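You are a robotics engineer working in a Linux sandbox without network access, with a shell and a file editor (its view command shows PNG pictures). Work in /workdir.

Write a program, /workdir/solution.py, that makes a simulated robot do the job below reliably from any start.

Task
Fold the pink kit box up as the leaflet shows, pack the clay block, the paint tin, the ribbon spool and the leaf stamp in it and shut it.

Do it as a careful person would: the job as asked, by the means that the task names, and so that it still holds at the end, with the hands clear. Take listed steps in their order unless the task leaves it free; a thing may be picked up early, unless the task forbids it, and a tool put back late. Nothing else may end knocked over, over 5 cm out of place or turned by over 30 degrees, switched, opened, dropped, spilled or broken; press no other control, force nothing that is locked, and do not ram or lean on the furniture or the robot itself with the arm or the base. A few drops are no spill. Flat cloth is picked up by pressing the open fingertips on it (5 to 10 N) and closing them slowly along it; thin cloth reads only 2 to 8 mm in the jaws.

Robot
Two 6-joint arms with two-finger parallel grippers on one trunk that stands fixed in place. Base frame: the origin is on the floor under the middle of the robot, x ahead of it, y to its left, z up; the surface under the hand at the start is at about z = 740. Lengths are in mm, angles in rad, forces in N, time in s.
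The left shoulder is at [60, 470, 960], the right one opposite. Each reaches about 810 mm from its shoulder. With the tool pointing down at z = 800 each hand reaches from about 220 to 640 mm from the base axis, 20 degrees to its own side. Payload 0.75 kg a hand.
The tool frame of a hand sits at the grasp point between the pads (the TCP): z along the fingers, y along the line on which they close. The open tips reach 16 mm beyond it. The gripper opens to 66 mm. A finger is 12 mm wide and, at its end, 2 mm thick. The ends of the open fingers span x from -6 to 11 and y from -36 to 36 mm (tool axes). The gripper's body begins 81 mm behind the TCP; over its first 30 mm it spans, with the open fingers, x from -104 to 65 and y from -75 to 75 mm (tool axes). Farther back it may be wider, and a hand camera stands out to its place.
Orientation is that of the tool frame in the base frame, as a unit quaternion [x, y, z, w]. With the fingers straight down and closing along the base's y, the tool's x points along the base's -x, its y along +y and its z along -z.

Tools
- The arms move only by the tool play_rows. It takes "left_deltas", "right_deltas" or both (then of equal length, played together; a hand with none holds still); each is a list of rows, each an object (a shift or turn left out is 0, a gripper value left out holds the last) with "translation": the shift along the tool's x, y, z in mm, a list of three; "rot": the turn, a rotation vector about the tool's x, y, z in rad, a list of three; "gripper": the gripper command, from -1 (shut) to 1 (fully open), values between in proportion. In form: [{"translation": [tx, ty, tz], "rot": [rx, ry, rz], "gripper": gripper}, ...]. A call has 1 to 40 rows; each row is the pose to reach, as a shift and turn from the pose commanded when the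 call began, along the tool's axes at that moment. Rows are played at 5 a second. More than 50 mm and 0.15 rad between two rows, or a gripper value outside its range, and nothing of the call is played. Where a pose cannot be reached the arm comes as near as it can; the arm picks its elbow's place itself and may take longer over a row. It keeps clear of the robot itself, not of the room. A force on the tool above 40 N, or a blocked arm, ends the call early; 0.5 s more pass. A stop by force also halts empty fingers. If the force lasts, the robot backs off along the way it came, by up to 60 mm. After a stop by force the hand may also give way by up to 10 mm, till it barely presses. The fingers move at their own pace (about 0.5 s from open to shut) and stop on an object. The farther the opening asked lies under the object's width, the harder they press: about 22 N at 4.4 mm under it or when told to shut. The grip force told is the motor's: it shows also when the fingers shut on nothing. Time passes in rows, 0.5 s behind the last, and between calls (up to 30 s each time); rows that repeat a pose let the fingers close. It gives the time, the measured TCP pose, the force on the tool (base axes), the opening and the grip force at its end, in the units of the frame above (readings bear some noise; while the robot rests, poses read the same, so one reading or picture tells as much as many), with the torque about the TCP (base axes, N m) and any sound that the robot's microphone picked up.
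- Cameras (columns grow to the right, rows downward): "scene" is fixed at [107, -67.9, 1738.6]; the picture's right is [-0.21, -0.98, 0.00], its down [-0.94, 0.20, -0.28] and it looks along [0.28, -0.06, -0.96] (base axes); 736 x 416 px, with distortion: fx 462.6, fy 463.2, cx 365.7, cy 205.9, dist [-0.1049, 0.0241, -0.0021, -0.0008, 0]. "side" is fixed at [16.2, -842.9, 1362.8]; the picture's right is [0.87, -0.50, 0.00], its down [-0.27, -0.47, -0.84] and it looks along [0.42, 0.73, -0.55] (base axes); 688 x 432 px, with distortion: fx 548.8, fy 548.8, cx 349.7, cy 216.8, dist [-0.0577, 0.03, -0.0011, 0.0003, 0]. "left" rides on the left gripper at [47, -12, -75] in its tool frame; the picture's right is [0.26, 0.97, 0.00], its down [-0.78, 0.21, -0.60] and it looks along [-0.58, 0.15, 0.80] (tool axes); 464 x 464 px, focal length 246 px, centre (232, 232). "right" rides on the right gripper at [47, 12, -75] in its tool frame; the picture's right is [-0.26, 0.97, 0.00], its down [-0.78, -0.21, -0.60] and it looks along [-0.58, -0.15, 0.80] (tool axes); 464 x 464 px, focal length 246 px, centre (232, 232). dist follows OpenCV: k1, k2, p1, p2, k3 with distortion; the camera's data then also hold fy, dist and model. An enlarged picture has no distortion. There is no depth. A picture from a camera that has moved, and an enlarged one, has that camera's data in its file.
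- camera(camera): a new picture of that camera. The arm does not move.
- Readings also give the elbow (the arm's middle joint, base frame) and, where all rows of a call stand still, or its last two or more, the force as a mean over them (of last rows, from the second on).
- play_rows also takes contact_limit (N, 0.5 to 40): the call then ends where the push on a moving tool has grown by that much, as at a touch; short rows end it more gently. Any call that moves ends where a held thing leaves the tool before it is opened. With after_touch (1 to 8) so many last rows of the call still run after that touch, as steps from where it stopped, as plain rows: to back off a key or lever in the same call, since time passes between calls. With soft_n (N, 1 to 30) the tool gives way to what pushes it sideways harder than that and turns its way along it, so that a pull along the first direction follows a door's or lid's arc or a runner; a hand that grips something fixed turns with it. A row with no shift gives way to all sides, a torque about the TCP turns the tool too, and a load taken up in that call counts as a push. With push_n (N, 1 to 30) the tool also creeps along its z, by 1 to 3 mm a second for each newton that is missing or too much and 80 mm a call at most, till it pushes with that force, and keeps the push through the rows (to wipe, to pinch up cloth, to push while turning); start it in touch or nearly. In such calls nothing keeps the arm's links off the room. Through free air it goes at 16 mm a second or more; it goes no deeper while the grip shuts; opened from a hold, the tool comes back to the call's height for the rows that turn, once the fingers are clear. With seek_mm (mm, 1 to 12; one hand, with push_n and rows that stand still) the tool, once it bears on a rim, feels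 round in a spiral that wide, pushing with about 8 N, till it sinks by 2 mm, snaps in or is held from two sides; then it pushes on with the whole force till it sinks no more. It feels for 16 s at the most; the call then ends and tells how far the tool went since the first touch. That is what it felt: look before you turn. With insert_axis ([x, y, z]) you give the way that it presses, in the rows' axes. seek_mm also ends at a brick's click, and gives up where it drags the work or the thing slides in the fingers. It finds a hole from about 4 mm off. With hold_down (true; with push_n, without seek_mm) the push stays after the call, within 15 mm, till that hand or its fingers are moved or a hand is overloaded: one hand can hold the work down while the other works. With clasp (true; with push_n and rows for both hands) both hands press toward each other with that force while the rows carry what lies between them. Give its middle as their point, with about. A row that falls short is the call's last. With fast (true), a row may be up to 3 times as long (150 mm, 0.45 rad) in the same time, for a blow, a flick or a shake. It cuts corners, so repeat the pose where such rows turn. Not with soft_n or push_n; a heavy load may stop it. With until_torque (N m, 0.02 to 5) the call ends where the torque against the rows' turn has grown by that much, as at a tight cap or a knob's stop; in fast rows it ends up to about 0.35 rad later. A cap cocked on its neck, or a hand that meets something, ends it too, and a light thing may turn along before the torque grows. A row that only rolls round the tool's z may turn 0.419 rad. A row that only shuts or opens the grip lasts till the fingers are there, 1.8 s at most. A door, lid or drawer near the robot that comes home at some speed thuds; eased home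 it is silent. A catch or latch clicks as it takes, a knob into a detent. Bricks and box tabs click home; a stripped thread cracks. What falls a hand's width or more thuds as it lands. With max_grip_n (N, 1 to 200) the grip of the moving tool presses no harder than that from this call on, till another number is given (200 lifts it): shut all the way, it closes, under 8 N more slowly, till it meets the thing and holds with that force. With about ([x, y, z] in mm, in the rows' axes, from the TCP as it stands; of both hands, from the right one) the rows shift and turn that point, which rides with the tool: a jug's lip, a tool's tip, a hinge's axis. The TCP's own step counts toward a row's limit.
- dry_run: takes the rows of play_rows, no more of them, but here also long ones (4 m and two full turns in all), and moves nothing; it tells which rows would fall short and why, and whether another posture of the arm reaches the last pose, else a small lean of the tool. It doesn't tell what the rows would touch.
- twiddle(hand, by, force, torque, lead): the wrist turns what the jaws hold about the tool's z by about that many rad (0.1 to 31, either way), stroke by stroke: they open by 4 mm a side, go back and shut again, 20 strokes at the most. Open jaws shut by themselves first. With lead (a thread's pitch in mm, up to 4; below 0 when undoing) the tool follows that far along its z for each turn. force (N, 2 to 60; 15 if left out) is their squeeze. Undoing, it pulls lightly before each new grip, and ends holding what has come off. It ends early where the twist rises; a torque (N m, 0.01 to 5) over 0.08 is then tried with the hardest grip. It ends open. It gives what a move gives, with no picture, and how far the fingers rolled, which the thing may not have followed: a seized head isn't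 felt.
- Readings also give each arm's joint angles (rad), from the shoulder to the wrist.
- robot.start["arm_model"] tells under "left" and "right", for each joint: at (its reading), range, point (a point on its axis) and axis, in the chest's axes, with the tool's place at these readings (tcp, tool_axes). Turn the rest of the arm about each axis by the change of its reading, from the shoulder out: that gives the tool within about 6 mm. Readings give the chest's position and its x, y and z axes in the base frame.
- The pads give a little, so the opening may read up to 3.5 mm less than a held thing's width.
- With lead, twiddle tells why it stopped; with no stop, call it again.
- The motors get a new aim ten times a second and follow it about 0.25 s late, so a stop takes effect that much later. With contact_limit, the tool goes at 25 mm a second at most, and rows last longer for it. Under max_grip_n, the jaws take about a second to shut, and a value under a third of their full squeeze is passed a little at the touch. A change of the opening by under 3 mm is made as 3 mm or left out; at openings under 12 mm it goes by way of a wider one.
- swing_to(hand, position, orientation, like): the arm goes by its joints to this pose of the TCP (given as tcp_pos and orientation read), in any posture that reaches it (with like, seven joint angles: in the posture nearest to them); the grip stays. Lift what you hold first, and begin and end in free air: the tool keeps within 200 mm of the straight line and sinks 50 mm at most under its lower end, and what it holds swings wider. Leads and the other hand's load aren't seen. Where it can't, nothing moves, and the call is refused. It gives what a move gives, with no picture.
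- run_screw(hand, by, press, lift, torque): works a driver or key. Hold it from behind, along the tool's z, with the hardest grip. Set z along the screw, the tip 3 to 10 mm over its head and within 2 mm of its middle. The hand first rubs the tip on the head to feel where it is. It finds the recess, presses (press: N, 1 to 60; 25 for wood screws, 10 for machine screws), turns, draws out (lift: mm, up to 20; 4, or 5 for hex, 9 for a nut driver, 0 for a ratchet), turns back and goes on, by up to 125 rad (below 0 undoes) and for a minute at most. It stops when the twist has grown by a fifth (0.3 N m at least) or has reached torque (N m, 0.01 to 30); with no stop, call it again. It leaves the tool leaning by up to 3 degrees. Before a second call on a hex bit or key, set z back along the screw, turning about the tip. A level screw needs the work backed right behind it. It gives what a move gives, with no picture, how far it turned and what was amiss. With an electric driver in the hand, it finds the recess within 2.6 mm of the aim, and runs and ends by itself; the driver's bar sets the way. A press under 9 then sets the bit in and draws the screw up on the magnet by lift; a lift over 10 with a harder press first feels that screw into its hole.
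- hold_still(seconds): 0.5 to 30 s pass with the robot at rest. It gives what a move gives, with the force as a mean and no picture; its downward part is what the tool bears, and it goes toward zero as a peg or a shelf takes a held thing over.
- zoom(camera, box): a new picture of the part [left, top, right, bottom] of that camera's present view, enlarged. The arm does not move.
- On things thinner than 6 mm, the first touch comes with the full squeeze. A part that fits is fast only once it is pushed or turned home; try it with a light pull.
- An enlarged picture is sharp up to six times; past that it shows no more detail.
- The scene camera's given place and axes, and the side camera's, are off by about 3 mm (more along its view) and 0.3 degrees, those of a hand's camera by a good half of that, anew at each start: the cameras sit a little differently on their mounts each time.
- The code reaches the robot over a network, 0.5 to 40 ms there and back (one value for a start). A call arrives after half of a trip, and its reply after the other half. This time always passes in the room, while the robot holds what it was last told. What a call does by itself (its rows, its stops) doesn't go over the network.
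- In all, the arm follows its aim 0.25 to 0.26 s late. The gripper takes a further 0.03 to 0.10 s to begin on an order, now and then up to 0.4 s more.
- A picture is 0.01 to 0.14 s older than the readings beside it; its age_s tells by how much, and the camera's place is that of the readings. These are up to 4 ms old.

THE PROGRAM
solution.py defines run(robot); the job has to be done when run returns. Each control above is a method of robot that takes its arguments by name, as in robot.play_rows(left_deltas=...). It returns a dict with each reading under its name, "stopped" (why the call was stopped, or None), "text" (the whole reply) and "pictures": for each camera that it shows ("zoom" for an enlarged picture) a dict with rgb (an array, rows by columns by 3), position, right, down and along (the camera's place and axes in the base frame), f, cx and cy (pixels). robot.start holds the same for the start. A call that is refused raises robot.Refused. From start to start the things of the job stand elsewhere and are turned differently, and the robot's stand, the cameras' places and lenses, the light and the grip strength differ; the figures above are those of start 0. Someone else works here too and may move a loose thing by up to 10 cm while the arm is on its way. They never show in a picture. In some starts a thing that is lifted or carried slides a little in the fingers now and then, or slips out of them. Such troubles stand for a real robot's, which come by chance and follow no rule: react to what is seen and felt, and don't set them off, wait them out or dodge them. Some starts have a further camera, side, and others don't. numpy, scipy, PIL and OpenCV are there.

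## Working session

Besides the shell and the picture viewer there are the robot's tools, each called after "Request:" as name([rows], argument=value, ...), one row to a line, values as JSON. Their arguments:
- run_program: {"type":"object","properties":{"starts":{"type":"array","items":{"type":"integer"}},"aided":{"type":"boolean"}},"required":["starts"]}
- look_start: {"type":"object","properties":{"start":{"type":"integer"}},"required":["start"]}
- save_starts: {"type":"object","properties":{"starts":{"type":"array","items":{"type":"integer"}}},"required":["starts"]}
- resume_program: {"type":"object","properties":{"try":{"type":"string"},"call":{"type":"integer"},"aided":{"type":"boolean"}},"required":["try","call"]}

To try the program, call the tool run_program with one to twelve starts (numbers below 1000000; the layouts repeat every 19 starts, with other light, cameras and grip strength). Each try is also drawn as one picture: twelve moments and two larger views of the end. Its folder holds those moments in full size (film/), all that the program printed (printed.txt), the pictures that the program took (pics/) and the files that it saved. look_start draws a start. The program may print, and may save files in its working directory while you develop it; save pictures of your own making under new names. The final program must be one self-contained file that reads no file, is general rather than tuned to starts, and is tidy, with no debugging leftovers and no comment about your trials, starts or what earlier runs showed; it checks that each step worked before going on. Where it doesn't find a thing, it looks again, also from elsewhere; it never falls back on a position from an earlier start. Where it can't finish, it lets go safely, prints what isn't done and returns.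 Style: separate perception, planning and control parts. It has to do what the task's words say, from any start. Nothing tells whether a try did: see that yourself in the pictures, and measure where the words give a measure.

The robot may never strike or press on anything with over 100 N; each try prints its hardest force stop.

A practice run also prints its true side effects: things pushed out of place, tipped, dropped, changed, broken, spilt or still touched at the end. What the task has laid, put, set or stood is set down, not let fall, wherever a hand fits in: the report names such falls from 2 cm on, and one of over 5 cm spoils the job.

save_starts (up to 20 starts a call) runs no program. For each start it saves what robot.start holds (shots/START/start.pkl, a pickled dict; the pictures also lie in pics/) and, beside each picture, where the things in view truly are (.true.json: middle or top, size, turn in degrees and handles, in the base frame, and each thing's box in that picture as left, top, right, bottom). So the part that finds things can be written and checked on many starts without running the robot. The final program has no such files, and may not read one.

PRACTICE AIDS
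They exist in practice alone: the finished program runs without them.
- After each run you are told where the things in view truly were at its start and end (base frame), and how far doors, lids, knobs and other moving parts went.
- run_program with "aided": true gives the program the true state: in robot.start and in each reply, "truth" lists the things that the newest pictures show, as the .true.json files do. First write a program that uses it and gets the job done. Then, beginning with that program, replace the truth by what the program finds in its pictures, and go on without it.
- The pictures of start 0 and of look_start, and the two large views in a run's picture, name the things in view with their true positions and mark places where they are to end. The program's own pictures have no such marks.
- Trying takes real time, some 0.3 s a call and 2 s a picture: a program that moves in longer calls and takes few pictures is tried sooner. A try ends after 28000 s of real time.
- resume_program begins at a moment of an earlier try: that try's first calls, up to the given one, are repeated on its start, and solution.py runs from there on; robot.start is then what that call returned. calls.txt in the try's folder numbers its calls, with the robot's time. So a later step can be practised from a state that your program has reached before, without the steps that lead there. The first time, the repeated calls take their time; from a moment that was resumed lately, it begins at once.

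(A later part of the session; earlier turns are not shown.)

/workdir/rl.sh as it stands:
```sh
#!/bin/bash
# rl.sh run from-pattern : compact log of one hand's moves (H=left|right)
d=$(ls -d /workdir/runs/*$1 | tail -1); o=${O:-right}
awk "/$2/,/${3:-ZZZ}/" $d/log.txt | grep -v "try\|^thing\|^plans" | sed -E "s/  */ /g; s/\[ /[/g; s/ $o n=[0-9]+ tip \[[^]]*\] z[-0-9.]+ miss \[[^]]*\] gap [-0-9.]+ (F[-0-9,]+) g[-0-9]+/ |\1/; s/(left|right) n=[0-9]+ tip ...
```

```bash
cd /workdir; W=170 ./rl.sh 064_start8 'STAGE roll' 'STAGE bear-' | head -70; echo; W=170 ./rl.sh 064_start5 '#165' '#200' | head -50
```

```text
STAGE roll
pair ('left', {'along': -42, 'lean': 0, 'flip': -1}) ('right', {'along': -45, 'lean': -20, 'flip': 1})
#163 |F-4,-1,2 side-=68 side+=70 E-=66 E+=67 front=43
#164 [402 197] z87 miss [2 1 1] gap 53 F-2,5,3 g0 side-=68 side+=70 E-=66 E+=67 front=43
look left 188 0.79 sur 0 [-0 -0 -0] [-0. 0. -0] [0 0 -0. -0 -0. -0. ] 
look right 345 0.86 sur 3 [-2 2 -0] [0 -0. 0] [1 -0 0. -0 0. -1] 
#167 |F-9,-4,20 side-=90 side+=70 E-=86 E+=66 front=36
#168 [370 200] z53 miss [6 2 5. ] gap 53 F7,-1,2 g1 |F-10,-4,19 side-=90 side+=70 E-=87 E+=70 front=48
#169 [370. 200] z53 miss [10. 3 7] gap 54 F9,6,10 g1 |F-10,-3,20 side-=90 side+=70 E-=87 E+=70 front=48
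#170 [371 201] z52 miss [15. 5 9] gap 54 F11,6,13 g1 |F-10,-2,21 side-=90 side+=70 E-=87 E+=70 front=47
#171 [340 194] z46 miss [-0 -2 1. ] gap 57 F2,-6,-6 g1 |F-11,-2,21 side-=91 side+=69 E-=88 E+=78 front=64
#172 [345 194] z48 miss [-1 -3 -0] gap 57 F-0,1,-4 g0 |F-7,-2,22 side-=91 side+=69 E-=88 E+=77 front=61
#173 [350 196. ] z53 miss [-1 -3. 0] gap 57 F-0,1,-4 g0 |F-6,-2,22 side-=91 side+=69 E-=88 E+=76 front=60
#174 [341 196] z56 miss [-1. -2. 0] gap 63 F1,-5,-4 g0 |F-6,-2,22 side-=91 side+=69 E-=89 E+=80 front=67 top=2
#175 [328 195] z57 miss [-2 -1 -2] gap 63 F3,-6,-5 g0 |F-7,-2,21 side-=91 side+=69 E-=89 E+=84 front=76 top=2
#176 [316 194] z59 miss [-3 0 -4] gap 63 F3,-4,-6 g1 |F-6,-3,20 side-=91 side+=69 E-=89 E+=87 front=85 top=3 inner=2
#177 [315 197] z62 miss [-2 -0 -3] gap 63 F1,3,-6 g0 |F-6,-2,20 side-=91 side+=69 E-=89 E+=88 front=85 top=3 inner=2
#178 [315 208] z65 miss [-1. -2 -0] gap 63 F2,6,3 g0 |F-6,-3,19 side-=91 side+=70 E-=89 E+=88 front=85 top=3 inner=3
#179 [315 215] z63 miss [-2 -2 -0] gap 63 F1,7,3 g1 |F-7,-2,21 side-=91 side+=78 E-=89 E+=88 front=85 top=3 inner=3
#180 [315 223] z62 miss [-2 -2. -1] gap 63 F1,7,3 g1 |F-6,-2,19 side-=91 side+=88 E-=89 E+=89 front=85 top=3 inner=2
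#181 [302 224] z62 miss [-3. -2 -1] gap 63 F2,7,4 g1 |F-11,-4,23 side-=91 side+=90 E-=90 E+=90 front=90 top=12 inner=9
#182 [300 224] z60 miss [-1 -1 -0] gap 63 F0,8,6 g1 |F-8,-3,22 side-=91 side+=91 E-=90 E+=90 front=91 top=18 inner=13
#183 [296 223] z55 miss [-2 -0 -2] gap 59 F1,7,6 g1 |F-5,-4,22 side-=91 side+=92 E-=90 E+=90 front=90 top=34 inner=13
#184 [294 223] z51 miss [-0 1 -4] gap 55 F2,5,0 g0 |F-5,-5,18 side-=91 side+=92 E-=90 E+=90 front=90 top=48 inner=12
#185 [294 223] z51 miss [1 2 -6] gap 55 F4,-4,-3 g1 |F-7,-4,18 side-=91 side+=92 E-=90 E+=90 front=91 top=48 inner=12
#186 [294. 223] z52 miss [2 4 -7] gap 55 F5,-5,-2 g0 |F-5,-4,19 side-=91 side+=92 E-=90 E+=90 front=91 top=48 inner=12
#187 [289. 224] z50 miss [5 5 -6] gap 51 F5,4,1 g1 |F-6,-4,19 side-=91 side+=92 E-=90 E+=90 front=91 top=60 inner=11
#188 [285 225. ] z48 miss [7 6 -3] gap 47 F5,13,6 g1 |F-6,-5,18 side-=91 side+=92 E-=90 E+=90 front=90 top=68 inner=17
#189 [285 226] z47 miss [9 7 -2] gap 48 F8,14,11 g4 |F-3,-4,19 side-=91 side+=92 E-=90 E+=90 front=90 top=69 inner=17
#190 [285 226] z47 miss [11 8 -0] gap 48 F10,16,14 g5 |F-3,-4,21 side-=92 side+=92 E-=90 E+=90 front=90 top=69 inner=17
#191 [279. 225] z37 miss [9 7 -1] gap 48 F5,4,11 g4 |F-7,-5,22 side-=92 side+=92 E-=90 E+=90 front=90 top=71 inner=35
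#192 [277 214] z26 miss [4 5 -3] gap 65 F0,7,4 g1 |F-0,-2,24 side-=92 side+=89 E-=90 E+=90 front=90 top=90 inner=28
#193 [279 213] z28 miss [2 4 -3] gap 65 F-2,6,1 g0 |F-0,-3,22 side-=92 side+=89 E-=90 E+=89 front=87 top=91 inner=28
#194 [280 214] z28 miss [1 4. -3] gap 65 F-3,1,0 g0 |F0,-2,21 side-=92 side+=89 E-=90 E+=89 front=87 top=91 inner=28
#195 [290 216] z27 miss [0 5 -4] gap 65 F-3,7,3 g1 |F-1,-3,21 side-=91 side+=89 E-=90 E+=89 front=87 top=91 inner=30
#196 [298 220] z27 miss [0 7 -5] gap 65 F-2,9,4 g1 |F-0,-2,20 side-=91 side+=89 E-=90 E+=89 front=87 top=92 inner=30
#197 [304 228] z27 miss [1. 8 -6] gap 65 F-1,12,3 g0 |F1,-2,21 side-=91 side+=89 E-=90 E+=89 front=87 top=92 inner=30
#198 [308 238] z26 miss [2 8 -7] gap 65 F-1,11,4 g0 |F-0,-1,20 side-=91 side+=89 E-=90 E+=89 front=87 top=92 inner=29
#199 [310 247. ] z27 miss [5 9 -8] gap 65 F-1,10,4 g0 |F-0,-2,20 side-=91 side+=89 E-=90 E+=89 front=87 top=92 inner=28
#200 [296 246] z25 miss [4 8. -10] gap 43 F3,-1,4 g2 |F-8,-3,21 side-=91 side+=90 E-=90 E+=91 front=89 top=95 inner=26
#201 [297 245] z21 miss [3 8 -11] gap 39 F2,-1,5 g4 |F-9,-3,21 side-=91 side+=90 E-=90 E+=90 front=90 top=98 inner=30
T STOP  row 1 (left hand): the held thing left the tool
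#202 [299 243] z20 miss [0 0 0] gap 36 F0,4,0 g3 |F-3,-0,5 side-=91 side+=90 E-=90 E+=90 front=90 top=98 inner=37
#203 [299 243] z20 miss [0 8 -10] gap 35 F1,1,0 g3 |F-2,-2,13 side-=91 side+=90 E-=90 E+=90 front=90 top=98 inner=37
#204 [299 246] z23 miss [1 6 -1] gap 36 F3,14,2 g3 |F-1,-2,13 side-=91 side+=90 E-=90 E+=90 front=90 top=98 inner=35
#205 [299 247] z18 miss [1 4 -2] gap 35 F0,-2,5 g1 |F-1,-2,13 side-=91 side+=90 E-=90 E+=90 front=90 top=98 inner=40
#206 [299 247] z18 miss [2 2 -0] gap 35 F-1,-8,-0 g2 |F-1,-2,13 side-=91 side+=90 E-=90 E+=90 front=90 top=98 inner=40
#207 [299 246. ] z14 miss [1. 1 2] gap 35 F-1,-4,6 g1 |F0,-2,13 side-=91 side+=90 E-=90 E+=90 front=90 top=98 inner=44
#208 [300 245] z12 miss [0 0 2] gap 35 F-1,-2,6 g0 |F-1,-1,12 side-=91 side+=90 E-=90 E+=90 front=90 top=98 inner=46
#209 [300 247. ] z6 miss [1 -1 1. ] gap 35 F1,10,4 g5 |F-2,-2,14 side-=91 side+=90 E-=90 E+=90 front=90 top=97 inner=51
T STOP  row 2 (left hand): the held thing left the tool
#210 [304 246] z6 miss [-0 -0 0] gap 26 F0,-5,3 g7 |F-2,-0,5 side-=91 side+=90 E-=90 E+=90 front=89 top=97 inner=62
#211 [304 243] z4 miss [-1 -0. 0] gap 29 F-2,-5,2 g1 |F3,-2,12 side-=91 side+=90 E-=90 E+=90 front=89 top=97 inner=60
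T STOP  row 2 (left hand): the held thing left the tool
#212 [310 247] z13 miss [0 0 0] gap 17 F-2,-8,-0 g0 |F-2,-2,4 side-=91 side+=88 E-=90 E+=90 front=89 top=71 inner=103
#213 [311 246] z13 miss [2 0 8] gap 17 F1,11,2 g0 |F-4,-2,9 side-=91 side+=88 E-=90 E+=90 front=89 top=71 inner=103
#214 [317 250] z18 miss [7 0 12] gap 8 F-6,-2,-8 g33 |F2,-3,13 side-=91 side+=88 E-=90 E+=90 front=90 top=70 inner=110
#215 [314 254] z87 miss [0 -4 13] gap 29 F-0,1,-4 g0 side-=91 side+=88 E-=90 E+=90 front=90 top=70 inner=109
#216 |F-1,-0,-4 side-=91 side+=88 E-=90 E+=90 front=90 top=70 inner=109
chose True 4 {'side+': 89, 'side-': 89, 'front ear+': 90, 'front ear-': 90, 'front': 85, 'top': 75, 'inner': 104}
#220 [440 28] z169 miss [1 1 -0] gap 65 F1,-8,0 g0 side-=91 side+=88 E-=90 E+=90 front=90 top=70 inner=109
#222 |F5,-1,2 side-=91 side+=88 E-=90 E+=90 front=90 top=70 inner=109
chose True 5 {'side+': 92, 'side-': 89, 'front ear+': 90, 'front ear-': 90, 'front': 88, 'top': 74, 'inner': 104}
#224 [318 262. ] z79 miss [2 2 2] gap 33 F1,9,1 g0 side-=91 side+=88 E-=90 E+=90 front=90 top=70 inner=109
look left 209 0.99 sur 0 [0 -0. 0] [-0. -0. 0.] [0. 0. -0. 0 0 -0 -0. 0 0. 0. ] 
#226 [314 262. ] z3 miss [-0 -0 -1] gap 33 F-1,-0,5 g0 side-=91 side+=88 E-=90 E+=90 front=90 top=70 inner=109
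#227 [313 260] z79 miss [-1 -0 2. ] gap 34 F-0,2,-3 g0 side-=88 side+=88 E-=90 E+=90 front=90 top=76 inner=103
#228 [315 261] z74 miss [0 0 -1] gap 0 F-0,11,1 g26 side-=88 side+=88 E-=90 E+=90 front=90 top=76 inner=103
look left 321 1 sur 6 [3 2 1] [-0. 0. 0.] [-0 -0 -0 4 -0 0. -0. 0 0. 0. ] 
#230 [314 260] z56 miss [-0 0 -2] gap 0 F-0,-3,3 g26 side-=88 side+=88 E-=90 E+=90 front=90 top=76 inner=103

#165 [306 224] z63 miss [-8 -7 0] gap 62 F-2,7,3 g1 |F-7,-5,20 side-=92 side+=90 E-=89 E+=89 front=81 top=16 inner=27
#166 [305 224] z59 miss [-6 -5 0] gap 62 F-1,7,6 g1 |F-8,-5,20 side-=92 side+=91 E-=89 E+=89 front=81 top=19 inner=31
#167 [303 224] z55 miss [-5 -3 -2] gap 59 F1,9,5 g0 |F-6,-4,22 side-=92 side+=91 E-=90 E+=89 front=84 top=22 inner=36
#168 [300. 224] z50 miss [-2 -0 -5] gap 55 F1,5,-0 g0 |F-5,-4,23 side-=92 side+=91 E-=90 E+=90 front=90 top=26 inner=40
#169 [299 223] z50 miss [-1 1 -7] gap 55 F4,-7,-2 g1 |F-6,-4,25 side-=92 side+=91 E-=90 E+=90 front=90 top=25 inner=38
#170 [299 223] z51 miss [0 3 -9] gap 55 F3,-8,-3 g1 |F-6,-4,25 side-=92 side+=90 E-=90 E+=90 front=90 top=25 inner=38
#171 [295 224] z52 miss [3 5 -6] gap 52 F5,5,1 g0 |F-8,-5,21 side-=92 side+=90 E-=90 E+=90 front=90 top=30 inner=41
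#172 [295 225] z52 miss [6 6 -5] gap 50 F8,8,9 g3 |F-8,-5,22 side-=92 side+=92 E-=90 E+=90 front=90 top=30 inner=42
#173 [294 225] z51 miss [7 8 -4] gap 50 F9,8,8 g3 |F-9,-5,23 side-=92 side+=92 E-=90 E+=90 front=90 top=31 inner=42
#174 [287 225] z48 miss [7 7 -2] gap 48 F4,11,5 g2 |F-4,-2,24 side-=92 side+=92 E-=90 E+=90 front=90 top=46 inner=44
#175 [284 226] z39 miss [6 6 -0] gap 48 F2,3,10 g2 |F-6,-4,21 side-=92 side+=92 E-=90 E+=90 front=90 top=60 inner=44
#176 [286. 217] z29 miss [5 4 -1] gap 66 F-1,5,5 g2 |F-0,-3,22 side-=92 side+=88 E-=90 E+=90 front=90 top=69 inner=51
#177 [293 216] z25 miss [2 4 -4] gap 65 F-1,9,5 g1 |F1,-4,22 side-=92 side+=88 E-=90 E+=90 front=90 top=70 inner=54
#178 [294 216] z26 miss [1 5 -5] gap 65 F-1,7,3 g0 |F2,-3,22 side-=92 side+=88 E-=90 E+=90 front=90 top=70 inner=54
#179 [304 221] z27 miss [1 7 -6] gap 65 F-2,9,4 g0 |F1,-2,21 side-=92 side+=87 E-=90 E+=89 front=86 top=72 inner=55
#180 [309 229] z26 miss [2 8 -7] gap 65 F-2,13,4 g0 |F2,-2,20 side-=92 side+=87 E-=90 E+=89 front=86 top=72 inner=54
#181 [313 237] z27 miss [3 9 -8] gap 65 F-2,13,2 g0 |F2,-2,20 side-=92 side+=87 E-=90 E+=89 front=86 top=72 inner=53
#182 [314 246] z28 miss [5 10. -7] gap 65 F1,13,4 g1 |F2,-4,21 side-=92 side+=87 E-=90 E+=89 front=86 top=72 inner=51
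#183 [300 248] z28 miss [4 5 -7] gap 43 F4,4,5 g2 |F-5,-4,21 side-=92 side+=87 E-=90 E+=90 front=87 top=70 inner=51
#184 [302. 248] z24 miss [4 4 -5] gap 38 F1,-7,6 g2 |F-6,-3,20 side-=92 side+=87 E-=90 E+=93 front=90 top=71 inner=58
#185 [303 242] z14 miss [-0 5 -11] gap 36 F3,-5,6 g4 |F-7,-3,20 side-=92 side+=88 E-=90 E+=89 front=88 top=79 inner=64
#186 [303 242] z14 miss [-3 5 -15. ] gap 35 F0,13,2 g2 |F-6,-4,21 side-=92 side+=88 E-=90 E+=89 front=88 top=79 inner=65
#187 [303 242] z16 miss [-6 5 -16] gap 35 F-0,14,2 g2 |F-6,-3,20 side-=92 side+=88 E-=90 E+=89 front=87 top=78 inner=64
#188 [303 244] z16 miss [-7 4 -13] gap 35 F0,15,3 g1 |F-4,-2,20 side-=92 side+=88 E-=90 E+=89 front=88 top=79 inner=64
#189 [305 246] z13 miss [-7. 3 -11] gap 35 F0,12,5 g1 |F-4,-3,20 side-=92 side+=88 E-=90 E+=89 front=88 top=79 inner=68
#190 [305 248] z7 miss [-6 1 -12] gap 35 F-0,10,4 g1 |F-5,-2,21 side-=92 side+=88 E-=90 E+=89 front=88 top=78 inner=72
#191 [308 246] z2 miss [-8 0 -15] gap 28 F-6,-16,-4 g2 |F-3,-2,19 side-=92 side+=88 E-=90 E+=89 front=88 top=77 inner=82
#192 [313 245] z5 miss [-7 1 -15] gap 17 F-5,-11,-8 g5 |F-1,-3,18 side-=92 side+=88 E-=90 E+=90 front=89 top=75 inner=96
#193 [318 248] z5 miss [2 1 -0. ] gap 8 F-6,-5,-2 g21 |F2,-3,18 side-=92 side+=88 E-=90 E+=90 front=90 top=70 inner=111
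#194 [316 248. ] z72 miss [-1 -1 -1] gap 29 F-1,1,-4 g0 side-=92 side+=78 E-=89 E+=78 front=50 top=45 inner=60
#195 |F-2,0,-5 side-=77 side+=78 E-=77 E+=77 front=50 top=44 inner=60
chose True 4 {'side+': 75, 'side-': 78, 'front ear+': 70, 'front ear-': 73, 'front': 48, 'top': 61, 'inner': 44}
#198 [439 28] z169 miss [0 0 -0] gap 65 F1,-8,0 g0 side-=77 side+=78 E-=77 E+=77 front=50 top=44 inner=60
#199 |F7,-2,1 side-=77 side+=78 E-=77 E+=77 front=50 top=44 inner=60
chose True 5 {'side+': 77, 'side-': 77, 'front ear+': 70, 'front ear-': 73, 'front': 47, 'top': 61, 'inner': 44}
pair ('left', {'along': -35, 'lean': 0, 'flip': -1}) ('right', {'along': -45, 'lean': -20, 'flip': 1})
#201 |F-7,-0,2 side-=77 side+=78 E-=77 E+=77 front=50 top=44 inner=60
#202 [367 193] z102 miss [0 0. 0] gap 51 F-0,7,1 g0 side-=77 side+=78 E-=77 E+=77 front=50 top=44 inner=60
look left 387 0.99 sur 2 [0 0 -0] [0 0 0. ] [-0 -0. 0 2 -2 1. 0 -0 -0. 0] 
look right 179 0.95 sur 0 [0 -0 -0] [-0. 0. -0.] [-0 0 -0. -0 -0 -0 0 0. 0. 1] 
#205 |F-12,-4,21 side-=92 side+=78 E-=89 E+=76 front=47 top=44 inner=60
#206 [331 187] z43 miss [-4 1 -2] gap 51 F4,1,8 g0 |F-13,-6,21 side-=92 side+=78 E-=89 E+=76 front=46 top=46 inner=60
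#207 [332 189] z43 miss [-4 2. -3] gap 51 F1,9,6 g0 |F-14,-5,21 side-=92 side+=78 E-=89 E+=75 front=45 top=46 inner=60
#208 [329. 191] z43 miss [-1 4 -5] gap 52 F4,-5,0 g1 |F-13,-5,22 side-=92 side+=78 E-=89 E+=80 front=48 top=47 inner=60
#209 [326 191] z44 miss [-2 4 -6] gap 52 F3,-3,-0 g2 |F-12,-4,21 side-=92 side+=78 E-=89 E+=84 front=52 top=47 inner=60
#210 [319 192] z46 miss [-0 5 -6] gap 51 F4,-3,1 g0 |F-9,-4,22 side-=92 side+=78 E-=89 E+=95 front=60 top=47 inner=60
#211 [313 194] z49 miss [0 4 -4] gap 48 F1,8,5 g0 |F-6,-4,23 side-=92 side+=79 E-=89 E+=98 front=64 top=46 inner=59
#212 [311 193] z48 miss [2 5 -3] gap 48 F1,8,6 g0 |F-5,-3,22 side-=92 side+=80 E-=89 E+=106 front=69 top=46 inner=59
#213 [306 200] z48 miss [-0 4 -3. ] gap 48 F0,11,7 g0 |F-5,-3,23 side-=92 side+=81 E-=89 E+=107 front=71 top=47 inner=59
#214 [306 210] z48 miss [-0 2 -2. ] gap 48 F-0,12,8 g0 |F-4,-3,24 side-=92 side+=81 E-=89 E+=105 front=69 top=47 inner=59
```

```bash
cd /workdir; ls runs/064_start5 | head -40; ls runs/064_start5/pics | tail -30 | tr '\n' ' '; grep -n "" runs/064_start5/calls.txt | sed -n 140,150p | cut -c1-200; sed -n 1,200p src/2_vision.py
```

```text
calls.txt
ch_076.pkl
ch_079.pkl
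ch_092.pkl
ch_095.pkl
ch_104.pkl
ch_107.pkl
ch_116.pkl
ch_119.pkl
ch_140.pkl
ch_143.pkl
ch_197.pkl
ch_200.pkl
ch_224.pkl
ch_229.pkl
ch_257.pkl
ch_262.pkl
ch_288.pkl
ch_293.pkl
ch_319.pkl
ch_324.pkl
ch_358.pkl
ch_363.pkl
ch_390.pkl
ch_395.pkl
ck_begin.pkl
ck_fear+.pkl
ck_fear-.pkl
ck_front.pkl
ck_side+.pkl
ck_side-.pkl
film
film.png
log.txt
pics
printed.txt
solution.py
356_right.json 356_right.png 361_scene.json 361_scene.png 364_left.json 364_left.png 370_scene.json 370_scene.png 373_left.json 373_left.png 374_right.json 374_right.png 394_left.json 394_left.png 395_right.json 395_right.png 401_scene.json 401_scene.png 404_left.json 404_left.png 405_right.json 405_right.png 428_left.json 428_left.png 429_right.json 429_right.png 434_scene.json 434_scene.png 435_scene.json 435_scene.png 140:140 375.1 s camera
141:141 378.4 s play_rows
142:142 381.7 s play_rows
143:143 381.8 s camera
144:144 385.4 s play_rows
145:145 388.7 s play_rows
146:146 388.7 s camera
147:147 388.9 s camera
148:148 392.7 s play_rows
149:149 394.9 s play_rows
150:150 395.9 s play_rows

# ====================================================================== perception


class View:
    """A picture with its camera, and the pixels sorted into pink card and green table."""

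    def __init__(self, picture):
        self.rgb = picture["rgb"]
        self.origin = np.array(picture["position"], float)
        self.axes = np.column_stack([picture["right"], picture["down"], picture["along"]])
        self.focal = np.array([picture["f"], picture.get("fy") or picture["f"]])
        self.centre = np.array([picture["cx"], picture["cy"]])
        self.dist = np.zeros(5) if picture.get("dist") is None else np.array(picture["dist"], float)
        self.smooth = cv2.GaussianBlur(self.rgb.astype(np.float32), (0, 0), 0.9)
        red, green, blue = np.moveaxis(np.log(self.smooth + 3), 2, 0)
        magenta, bright = red + blue - 2 * green, self.smooth.max(2)
        self.pink = (magenta > 0.17) & (red - green > 0.2) & (bright > 50)
        self.green = (magenta < -0.14) & (red - green < 0.06) & (blue - green < -0.05) & (bright > 30)

    def hide(self, points):
        """Count the pixels of a convex body neither as card nor as table."""
        covered = np.zeros(self.pink.shape, np.uint8)
        cv2.fillConvexPoly(covered, cv2.convexHull(np.round(self.project(points)).astype(np.int32)), 1)
        self.pink, self.green = self.pink & (covered == 0), self.green & (covered == 0)

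    def shifted(self, pivot, error):
        """The same picture with its camera moved by an error: a shift, and a turn about the pivot."""
        view, R = copy.copy(self), spin(error[3:])
        view.origin, view.axes = pivot + error[:3] + R @ (self.origin - pivot), R @ self.axes
        return view

    def project(self, points):
        d = (np.asarray(points) - self.origin) @ self.axes
        xy = d[..., :2] / np.maximum(d[..., 2:], 1.0)
        if self.dist.any():
            k1, k2, p1, p2, k3 = self.dist
            x, y = xy[..., 0], xy[..., 1]
            r2 = np.minimum(x * x + y * y, 1.2)
            g = 1 + r2 * (k1 + r2 * (k2 + r2 * k3))
            xy = np.stack([x * g + 2 * p1 * x * y + p2 * (r2 + 2 * x * x),
                           y * g + p1 * (r2 + 2 * y * y) + 2 * p2 * x * y], -1)
        return self.centre + self.focal * xy

    def depth(self, points):
        return (np.asarray(points) - self.origin) @ self.axes[:, 2]

    def hit(self, pixels, z):
        """Where the rays through these pixels meet the level z."""
        xy = (np.asarray(pixels, float).reshape(-1, 2) - self.centre) / self.focal
        if self.dist.any():
            xy = cv2.undistortPoints(xy[:, None], np.eye(3), self.dist)[:, 0]
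        rays = np.c_[xy, np.ones(len(xy))] @ self.axes.T
        return self.origin + rays * ((z - self.origin[2]) / np.minimum(rays[:, 2:], -1e-3))

    def sample(self, layer, points, outside=0):
        """The values of an image layer at points of the room."""
        pixel = np.floor(self.project(points)).astype(int)
        size = np.array(layer.shape[1::-1])
        seen = np.all((pixel >= 0) & (pixel < size), -1) & (self.depth(points) > 10)
        pixel = np.clip(pixel, 0, size - 1)
        values = layer[pixel[..., 1], pixel[..., 0]]
        values[~seen] = outside
        return values

    def card_edges(self):
        """Pixels where pink card ends over the table, and the normals there."""
        red = self.smooth[..., 0] - self.smooth[..., 1]
        kernel = np.ones((7, 7), np.uint8)
        level = red - (cv2.dilate(red, kernel) + cv2.erode(red, kernel)) / 2
        near = ((ndimage.distance_transform_edt(~self.pink) < 2.5)
                & (ndimage.distance_transform_edt(~self.green) < 5))
        points = []
        for step in ((0, 1), (1, 0)):
            here = level[:level.shape[0] - step[0], :level.shape[1] - step[1]]
            there = level[step[0]:, step[1]:]
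            crossing = (here * there < 0) & (np.abs(here - there) > 3) & near[step[0]:, step[1]:]
            part = here[crossing] / (here[crossing] - there[crossing])
            points.append(np.argwhere(crossing) + part[:, None] * step)
        points = np.vstack(points)
        index = tuple(np.round(points).astype(int).T)
        slope = np.stack([cv2.Sobel(red, -1, 1, 0, ksize=5)[index], cv2.Sobel(red, -1, 0, 1, ksize=5)[index]], 1)
        return points[:, ::-1] + 0.5, -slope / (np.linalg.norm(slope, axis=1, keepdims=True) + 1e-6)


# ---- the box in a picture

def rim_samples(outline, spacing=2.0):
    """Points along a panel's outline, with the directions out of the panel."""
    following = np.roll(outline, -1, 0)
    sense = np.sign(np.sum(outline[:, 0] * following[:, 1] - outline[:, 1] * following[:, 0]))
    points, normals = [], []
    for a, b in zip(outline, following):
        count = max(1, int(np.linalg.norm(b - a) / spacing))
        points += [a + (b - a) * (i + 0.5) / count for i in range(count)]
        normals += [sense * unit([b[1] - a[1], a[0] - b[0]])] * count
    return np.c_[points, np.zeros(len(points))], np.c_[normals, np.zeros(len(points))]


SLOTS = [np.array([(83, 29.5 * s), (87.5, 29.5 * s), (87.5, 66 * s), (83, 66 * s)]) for s in (1, -1)]
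RIMS = {name: [rim_samples(panel.outline)] for name, panel in PANELS.items()}
RIMS["base"] += [(points, -normals) for points, normals in map(rim_samples, SLOTS)]


def shown_faces(view, box):
    """For each panel: its frame, and the height in the card of the face that the camera sees."""
    return {name: (R, t, CARD if (view.origin - t) @ R[:, 2] > CARD / 2 else 0.0)
            for name, (R, t) in box.frames().items()}


def silhouette(view, box):
    mask = np.zeros(view.pink.shape, np.uint8)
    for name, (R, t, face) in shown_faces(view, box).items():
        loops = [(points + face * UP) @ R.T + t for points, _ in RIMS[name]]
        loops = [np.clip(view.project(points[view.depth(points) > 15]), -5000, 5000) for points in loops]
        cv2.fillPoly(mask, [np.round((loop - 0.5) * 16).astype(np.int32) for loop in loops if len(loop) > 2], 1, shift=4)
    return mask


def misfit(view, box):
    """The area in square mm that shows table well inside this box's outline, or card well outside it."""
    card, scale = silhouette(view, box), (view.origin[2] - TABLE_Z) / view.focal[0]
    kernel = np.ones((2 * max(round(1.2 / scale), 1) + 1,) * 2, np.uint8)
    return scale ** 2 * (view.green[cv2.erode(card, kernel) > 0].sum() + view.pink[cv2.dilate(card, kernel) == 0].sum())


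def contour(view, box):
    """The rim points that make up the box's outline: {panel: (points, tangents)} on the flat blank."""
    mask, found = silhouette(view, box), {}
    size = np.array(mask.shape[::-1])
    for name, (R, t, face) in shown_faces(view, box).items():
        flat, normals = map(np.vstack, zip(*RIMS[name]))
        flat, tangents = flat + face * UP, np.cross(UP, normals) * (1 if face else -1)
        points = flat @ R.T + t
        pixels, outward = edge_in_picture(view, points, tangents @ R.T)
        probe = np.floor(pixels + 2.5 * outward).astype(int)
        keep = np.all((probe > -40) & (probe < size + 40), 1) & (view.depth(points) > 30)
        probe = np.clip(probe, 0, size - 1)
        keep &= mask[probe[:, 1], probe[:, 0]] == 0
        if keep.any():
            found[name] = (flat[keep], tangents[keep])
    return found


def edge_in_picture(view, points, tangents):
    pixels = view.project(points)
    along = view.project(points + 0.5 * tangents) - pixels
    along /= np.linalg.norm(along, axis=1, keepdims=True) + 1e-9
    return pixels, along[:, ::-1] * [-1, 1]


class Fit(namedtuple("Fit", "values information matched share surprise")):
    @property
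    def good(self):
        return self.matched > 80 and self.share > 0.55 and self.surprise < 10


def fit_outline(view, place, prior, scales=(14, 9, 5, 3, 2, 1.2, 0.9, 0.9)):
    """Bring the box's outline onto the card's edges in the picture.

    place(values) gives the box and the camera's view for a vector of unknowns, which start
    at zero with the covariance `prior`. Gives the values, the information that the picture
    holds on them, the number of matched edge pixels, their share of all, and how many
    standard deviations the values lie from zero.
    """
    edges, edge_normals = view.card_edges()
    values, sigma = np.zeros(len(prior)), np.sqrt(np.diag(prior))
    stiffness = np.linalg.inv(prior)

    def rim(values, outline):
        box, seen = place(values)
        frames = box.frames()
        return edge_in_picture(seen, np.vstack([p @ frames[n][0].T + frames[n][1] for n, (p, _) in outline.items()]),
                               np.vstack([d @ frames[n][0].T for n, (_, d) in outline.items()]))

    for scale in scales:
        box, seen = place(values)
        outline = contour(seen, box)
        if not outline or len(edges) < 20:
            return Fit(values * 0, stiffness * 0, 0, 0.0, 0.0)
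        pixels, normals = rim(values, outline)
        slopes = np.stack([np.sum((rim(values + step, outline)[0] - pixels) * normals, 1) / step.sum()
                           for step in np.diag(sigma * 0.02)], 1)
        tree = cKDTree(np.c_[pixels, normals * (2 * scale + 3)])
        distance, nearest = tree.query(np.c_[edges, edge_normals * (2 * scale + 3)])
        offset, A = np.sum((edges - pixels[nearest]) * normals[nearest], 1), slopes[nearest]
        close, change = distance < 4 * scale + 4, np.zeros(len(values))
        for _ in range(4):
            miss = offset - A @ change
            weight = close / (1 + (miss / scale) ** 2) ** 2 / 12
            information = A.T @ (A * weight[:, None])
            change = np.linalg.solve(information + stiffness, A.T @ (weight * offset) - stiffness @ values)
        values = values + change
    matched = int(np.sum(close & (np.abs(miss) < 1.3)))
    return Fit(values, information, matched, matched / len(edges), np.sqrt(values @ stiffness @ values))
```

```bash
cd /workdir; tail -25 runs/064_start10/log.txt | cut -c1-200; cat runs/064_start10/printed.txt | head; cat tmp/mc.sh; cat tmp/dry.py; cat tmp/edges.py
```

```text
#51 left n=7 tip [548.6 266.2] z44.6 miss [-1.5  2.4 -2.4] gap 45.1 F3,-10,-4 g11 
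#52 left n=6 tip [548.7 267.6] z8.0 miss [-0.5  1.5  1. ] gap 45.1 F-2,3,8 g11 
#53 left n=10 tip [549.5 268.5] z79.0 miss [0.7 1.5 0. ] gap 54.6 F-0,0,-4 g0 
#54 left n=9 tip [439.6  25.8] z171.2 miss [-0.9  2.6  1.2] gap 65.5 F2,-6,-2 g0 
  try scene 593 0.98 sur 0.1 m 10291 [-0.1  0.  -0. ] 
chose True 1 {}
thing ribbon spool 9 [239.4 513.6] 0 0.88
thing leaf stamp 9 [311.5 537.7] 218 0.88
thing clay block 9 [546.6 175.1] 192 0.92
thing paint tin 9 [550.1 264.1] 0 0.94
transfer ribbon spool [239.4 513.6] -> [236. 605.] right (90, 0, -10, 1) 0
#56 right n=12 tip [243.  513.2] z73.2 miss [ 2.2  2.8 -3.8] gap 66.1 F-9,-1,1 g0 
thing ribbon spool 25 [242.2 512.2] 0 0.79
#58 right n=7 tip [242.9 510.2] z2.5 miss [-0.9  2.  -2.5] gap 65.8 F1,1,8 g0 
#59 right n=4 tip [244.7 507.7] z2.3 miss [-1.5  4.9 -2.7] gap 51.0 F2,1,8 g6 
#60 right n=3 tip [244.6 508.8] z31.2 miss [-0.8  4.1 -3.8] gap 51.0 F-1,1,-4 g7 
#61 right n=5 tip [236.1 603.5] z38.8 miss [-0.9  1.1 -6.3] gap 51.0 F-10,2,0 g6 
#62 right n=6 tip [234.8 605.4] z2.7 miss [-0.5 -1.2 -2.3] gap 50.7 F-1,-0,13 g6 
#63 right n=10 tip [235.5 605.1] z72.6 miss [-0.2 -0.4 -4.4] gap 61.3 F-2,0,-4 g0 
#64 right n=4 tip [235.9 605.3] z88.6 miss [ 0.4  0.1 -3.9] gap 66.1 F-0,-0,-3 g0 
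  try right 0 0.0 sur 0.0 m 0 [0. 0. 0. 0.] POOR
  try right 0 0.0 sur 0.0 m 0 [0. 0. 0. 0.] POOR
  try right 0 0.0 sur 0.0 m 0 [0. 0. 0. 0.] POOR
  try right 0 0.0 sur 0.0 m 0 [0. 0. 0. 0.] POOR
chose False 4 {'side-': 0}
setting the clay block aside: a move ended early: stopped in row 6 (left hand): the held thing left the tool; the commanded pose is now the measured one
raising the right-hand wall: the right hand finds no free way
the right hand finds no free way
FAILED in side- #65 t=125 box [ 92.  361.5] 33.5 err [ 4.7  1.5 -0.5] 
Traceback (most recent call last):
  File "solution.py", line 4, in run
#!/bin/bash
# mc.sh "starts" stages [seed-offset] : dry runs, one line each
for s in $1; do echo $s; done | xargs -P2 -I{} bash -c "echo {} \$(OMP_NUM_THREADS=1 OPENBLAS_NUM_THREADS=1 PAR=1 Q=1 SEED=\$(( ${3:-0} ? ${3:-0}+{} : 0 )) python3 /workdir/tmp/dry.py {} $2 2>&1 | cut -c1-170 | uniq | tail -3 | tr '\n' '|')"
"""plan stages offline (dry.py start stages [seed]): the fake robot plays the rows; looks confirm the first guess"""
import sys,os; sys.path.insert(0,'/workdir/tmp'); ck=os.path.abspath(sys.argv[1]) if sys.argv[1].endswith('pkl') else None
wd='/tmp/d%d'%os.getpid() if os.environ.get('PAR') else '/tmp'; os.makedirs(wd,exist_ok=True); os.chdir(wd)
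from fake import Fake
exec(open('/workdir/dev.py').read())
os.environ['PAR']='1'; f=Fake(2 if ck else int(sys.argv[1])); open('log.txt','w'); J=[]
if os.environ.get('Q'): QUIET.append(1)
seed=int(os.environ.get('SEED',0)); rng=np.random.default_rng(seed)
T={t['name']:t for t in f.start['truth']}
def choose(s,shots,g,*a):
    for n,a in g[0].items(): s.reset(n,a+rng.normal(0,1.2)*bool(seed)*(a>40),1)
    return True
M.Belief.choose=choose; M.Belief.observe=lambda s,shot:M.Fit(0,0,999,1,0); M.Scene.shows=lambda *a:True
M.Scene.take_in=lambda *a:True; M.ROLLED_WALL=M.GAP_SLACK=M.MOST_LAG=99; M.Rig.shoot=lambda s,c:None; M.Belief.corrected=lambda *a:None
M.find_thing=lambda v,n,*a:(J[0].scene.things[n],1)
def seat(job,f=M.Job.seat_tabs): job.rig.clicks=2; f(job)
M.Job.seat_tabs=seat
ex=M.Belief.expect
def expect(s,b,sp): d=rng.uniform(-1,1,3)*[5,5,2.5]*bool(seed); ex(s,b.moved(b.x+d[0],b.y+d[1],b.yaw+d[2]),sp)
M.Belief.expect=expect
def put(job):
    J.append(job)
    if ck:
        for h,A in job.arms.items(): P=forward(h,A.loaded+A.lead); f.cmd[h]=(P.tcp,P.R)
    else:
        t=T['pink kit box']; ex(job.scene.belief,Box(*t['centre'][:2],t['yaw']-90),1)
        for n in KINDS: job.scene.loose[n]=Thing(n,np.array([*T[n]['centre'][:2],740.]),T[n]['yaw'])
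        job.scene.leaflet=pickle.load(open('/workdir/tmp/leaflets.pkl','rb'))[int(sys.argv[1])]
        B=job.scene.belief
        if seed:
            for h in HANDS: B.mean[B.index[h]]=rng.normal(size=14)*B.ARM*0.7
    if len(sys.argv)>3: exec(sys.argv[3],globals()|{'job':job})
job=stages(f,[put]+sys.argv[2].split(','),ck)
import sys,json,glob
exec(open('/workdir/dev.py').read())
from PIL import Image
def loadview(p):
    d=json.load(open(p.replace('.png','.json'))); d['rgb']=np.array(Image.open(p).convert('RGB')); return View(d)
if __name__=='__main__':
    outs=[]
    for p in sys.argv[1:]:
        v=loadview(p); im=v.rgb.copy(); m=(im*0.5).astype(np.uint8); m[v.green]=(0,120,0); m[v.pink]=(200,100,160)
        e,_=v.card_edges(); e=np.clip(e.astype(int),0,im.shape[0]-1); m[e[:,1],e[:,0]]=(255,255,0); outs.append(np.vstack([im,m]))
    Image.fromarray(np.hstack(outs)).save('/tmp/e.png')
def loadshot(p):
    v=loadview(p); cam=p.split('_')[-1][:-4]
    if cam not in HANDS: return Shot(cam,v,None,v.origin)
    m=1 if cam=='left' else -1
    A=np.column_stack([unit([.26*m,.97,0]),unit([-.78,.21*m,-.6]),unit([-.58,.15*m,.8])]); U,_,V=np.linalg.svd(v.axes@A.T); R=U@V
    tcp=v.origin-R@[47,-12*m,-75]; return Shot(cam,v,inverse(cam,tcp,R),tcp)
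def overlay(view,box):
    im=cv2.resize(view.rgb,None,fx=2,fy=2,interpolation=cv2.INTER_CUBIC); fr=box.frames()
    for n,(p,_) in contour(view,box).items():
        for x,y in view.project(p@fr[n][0].T+fr[n][1]): cv2.circle(im,(int(2*x),int(2*y)),1,(0,255,255),-1)
    return im
```

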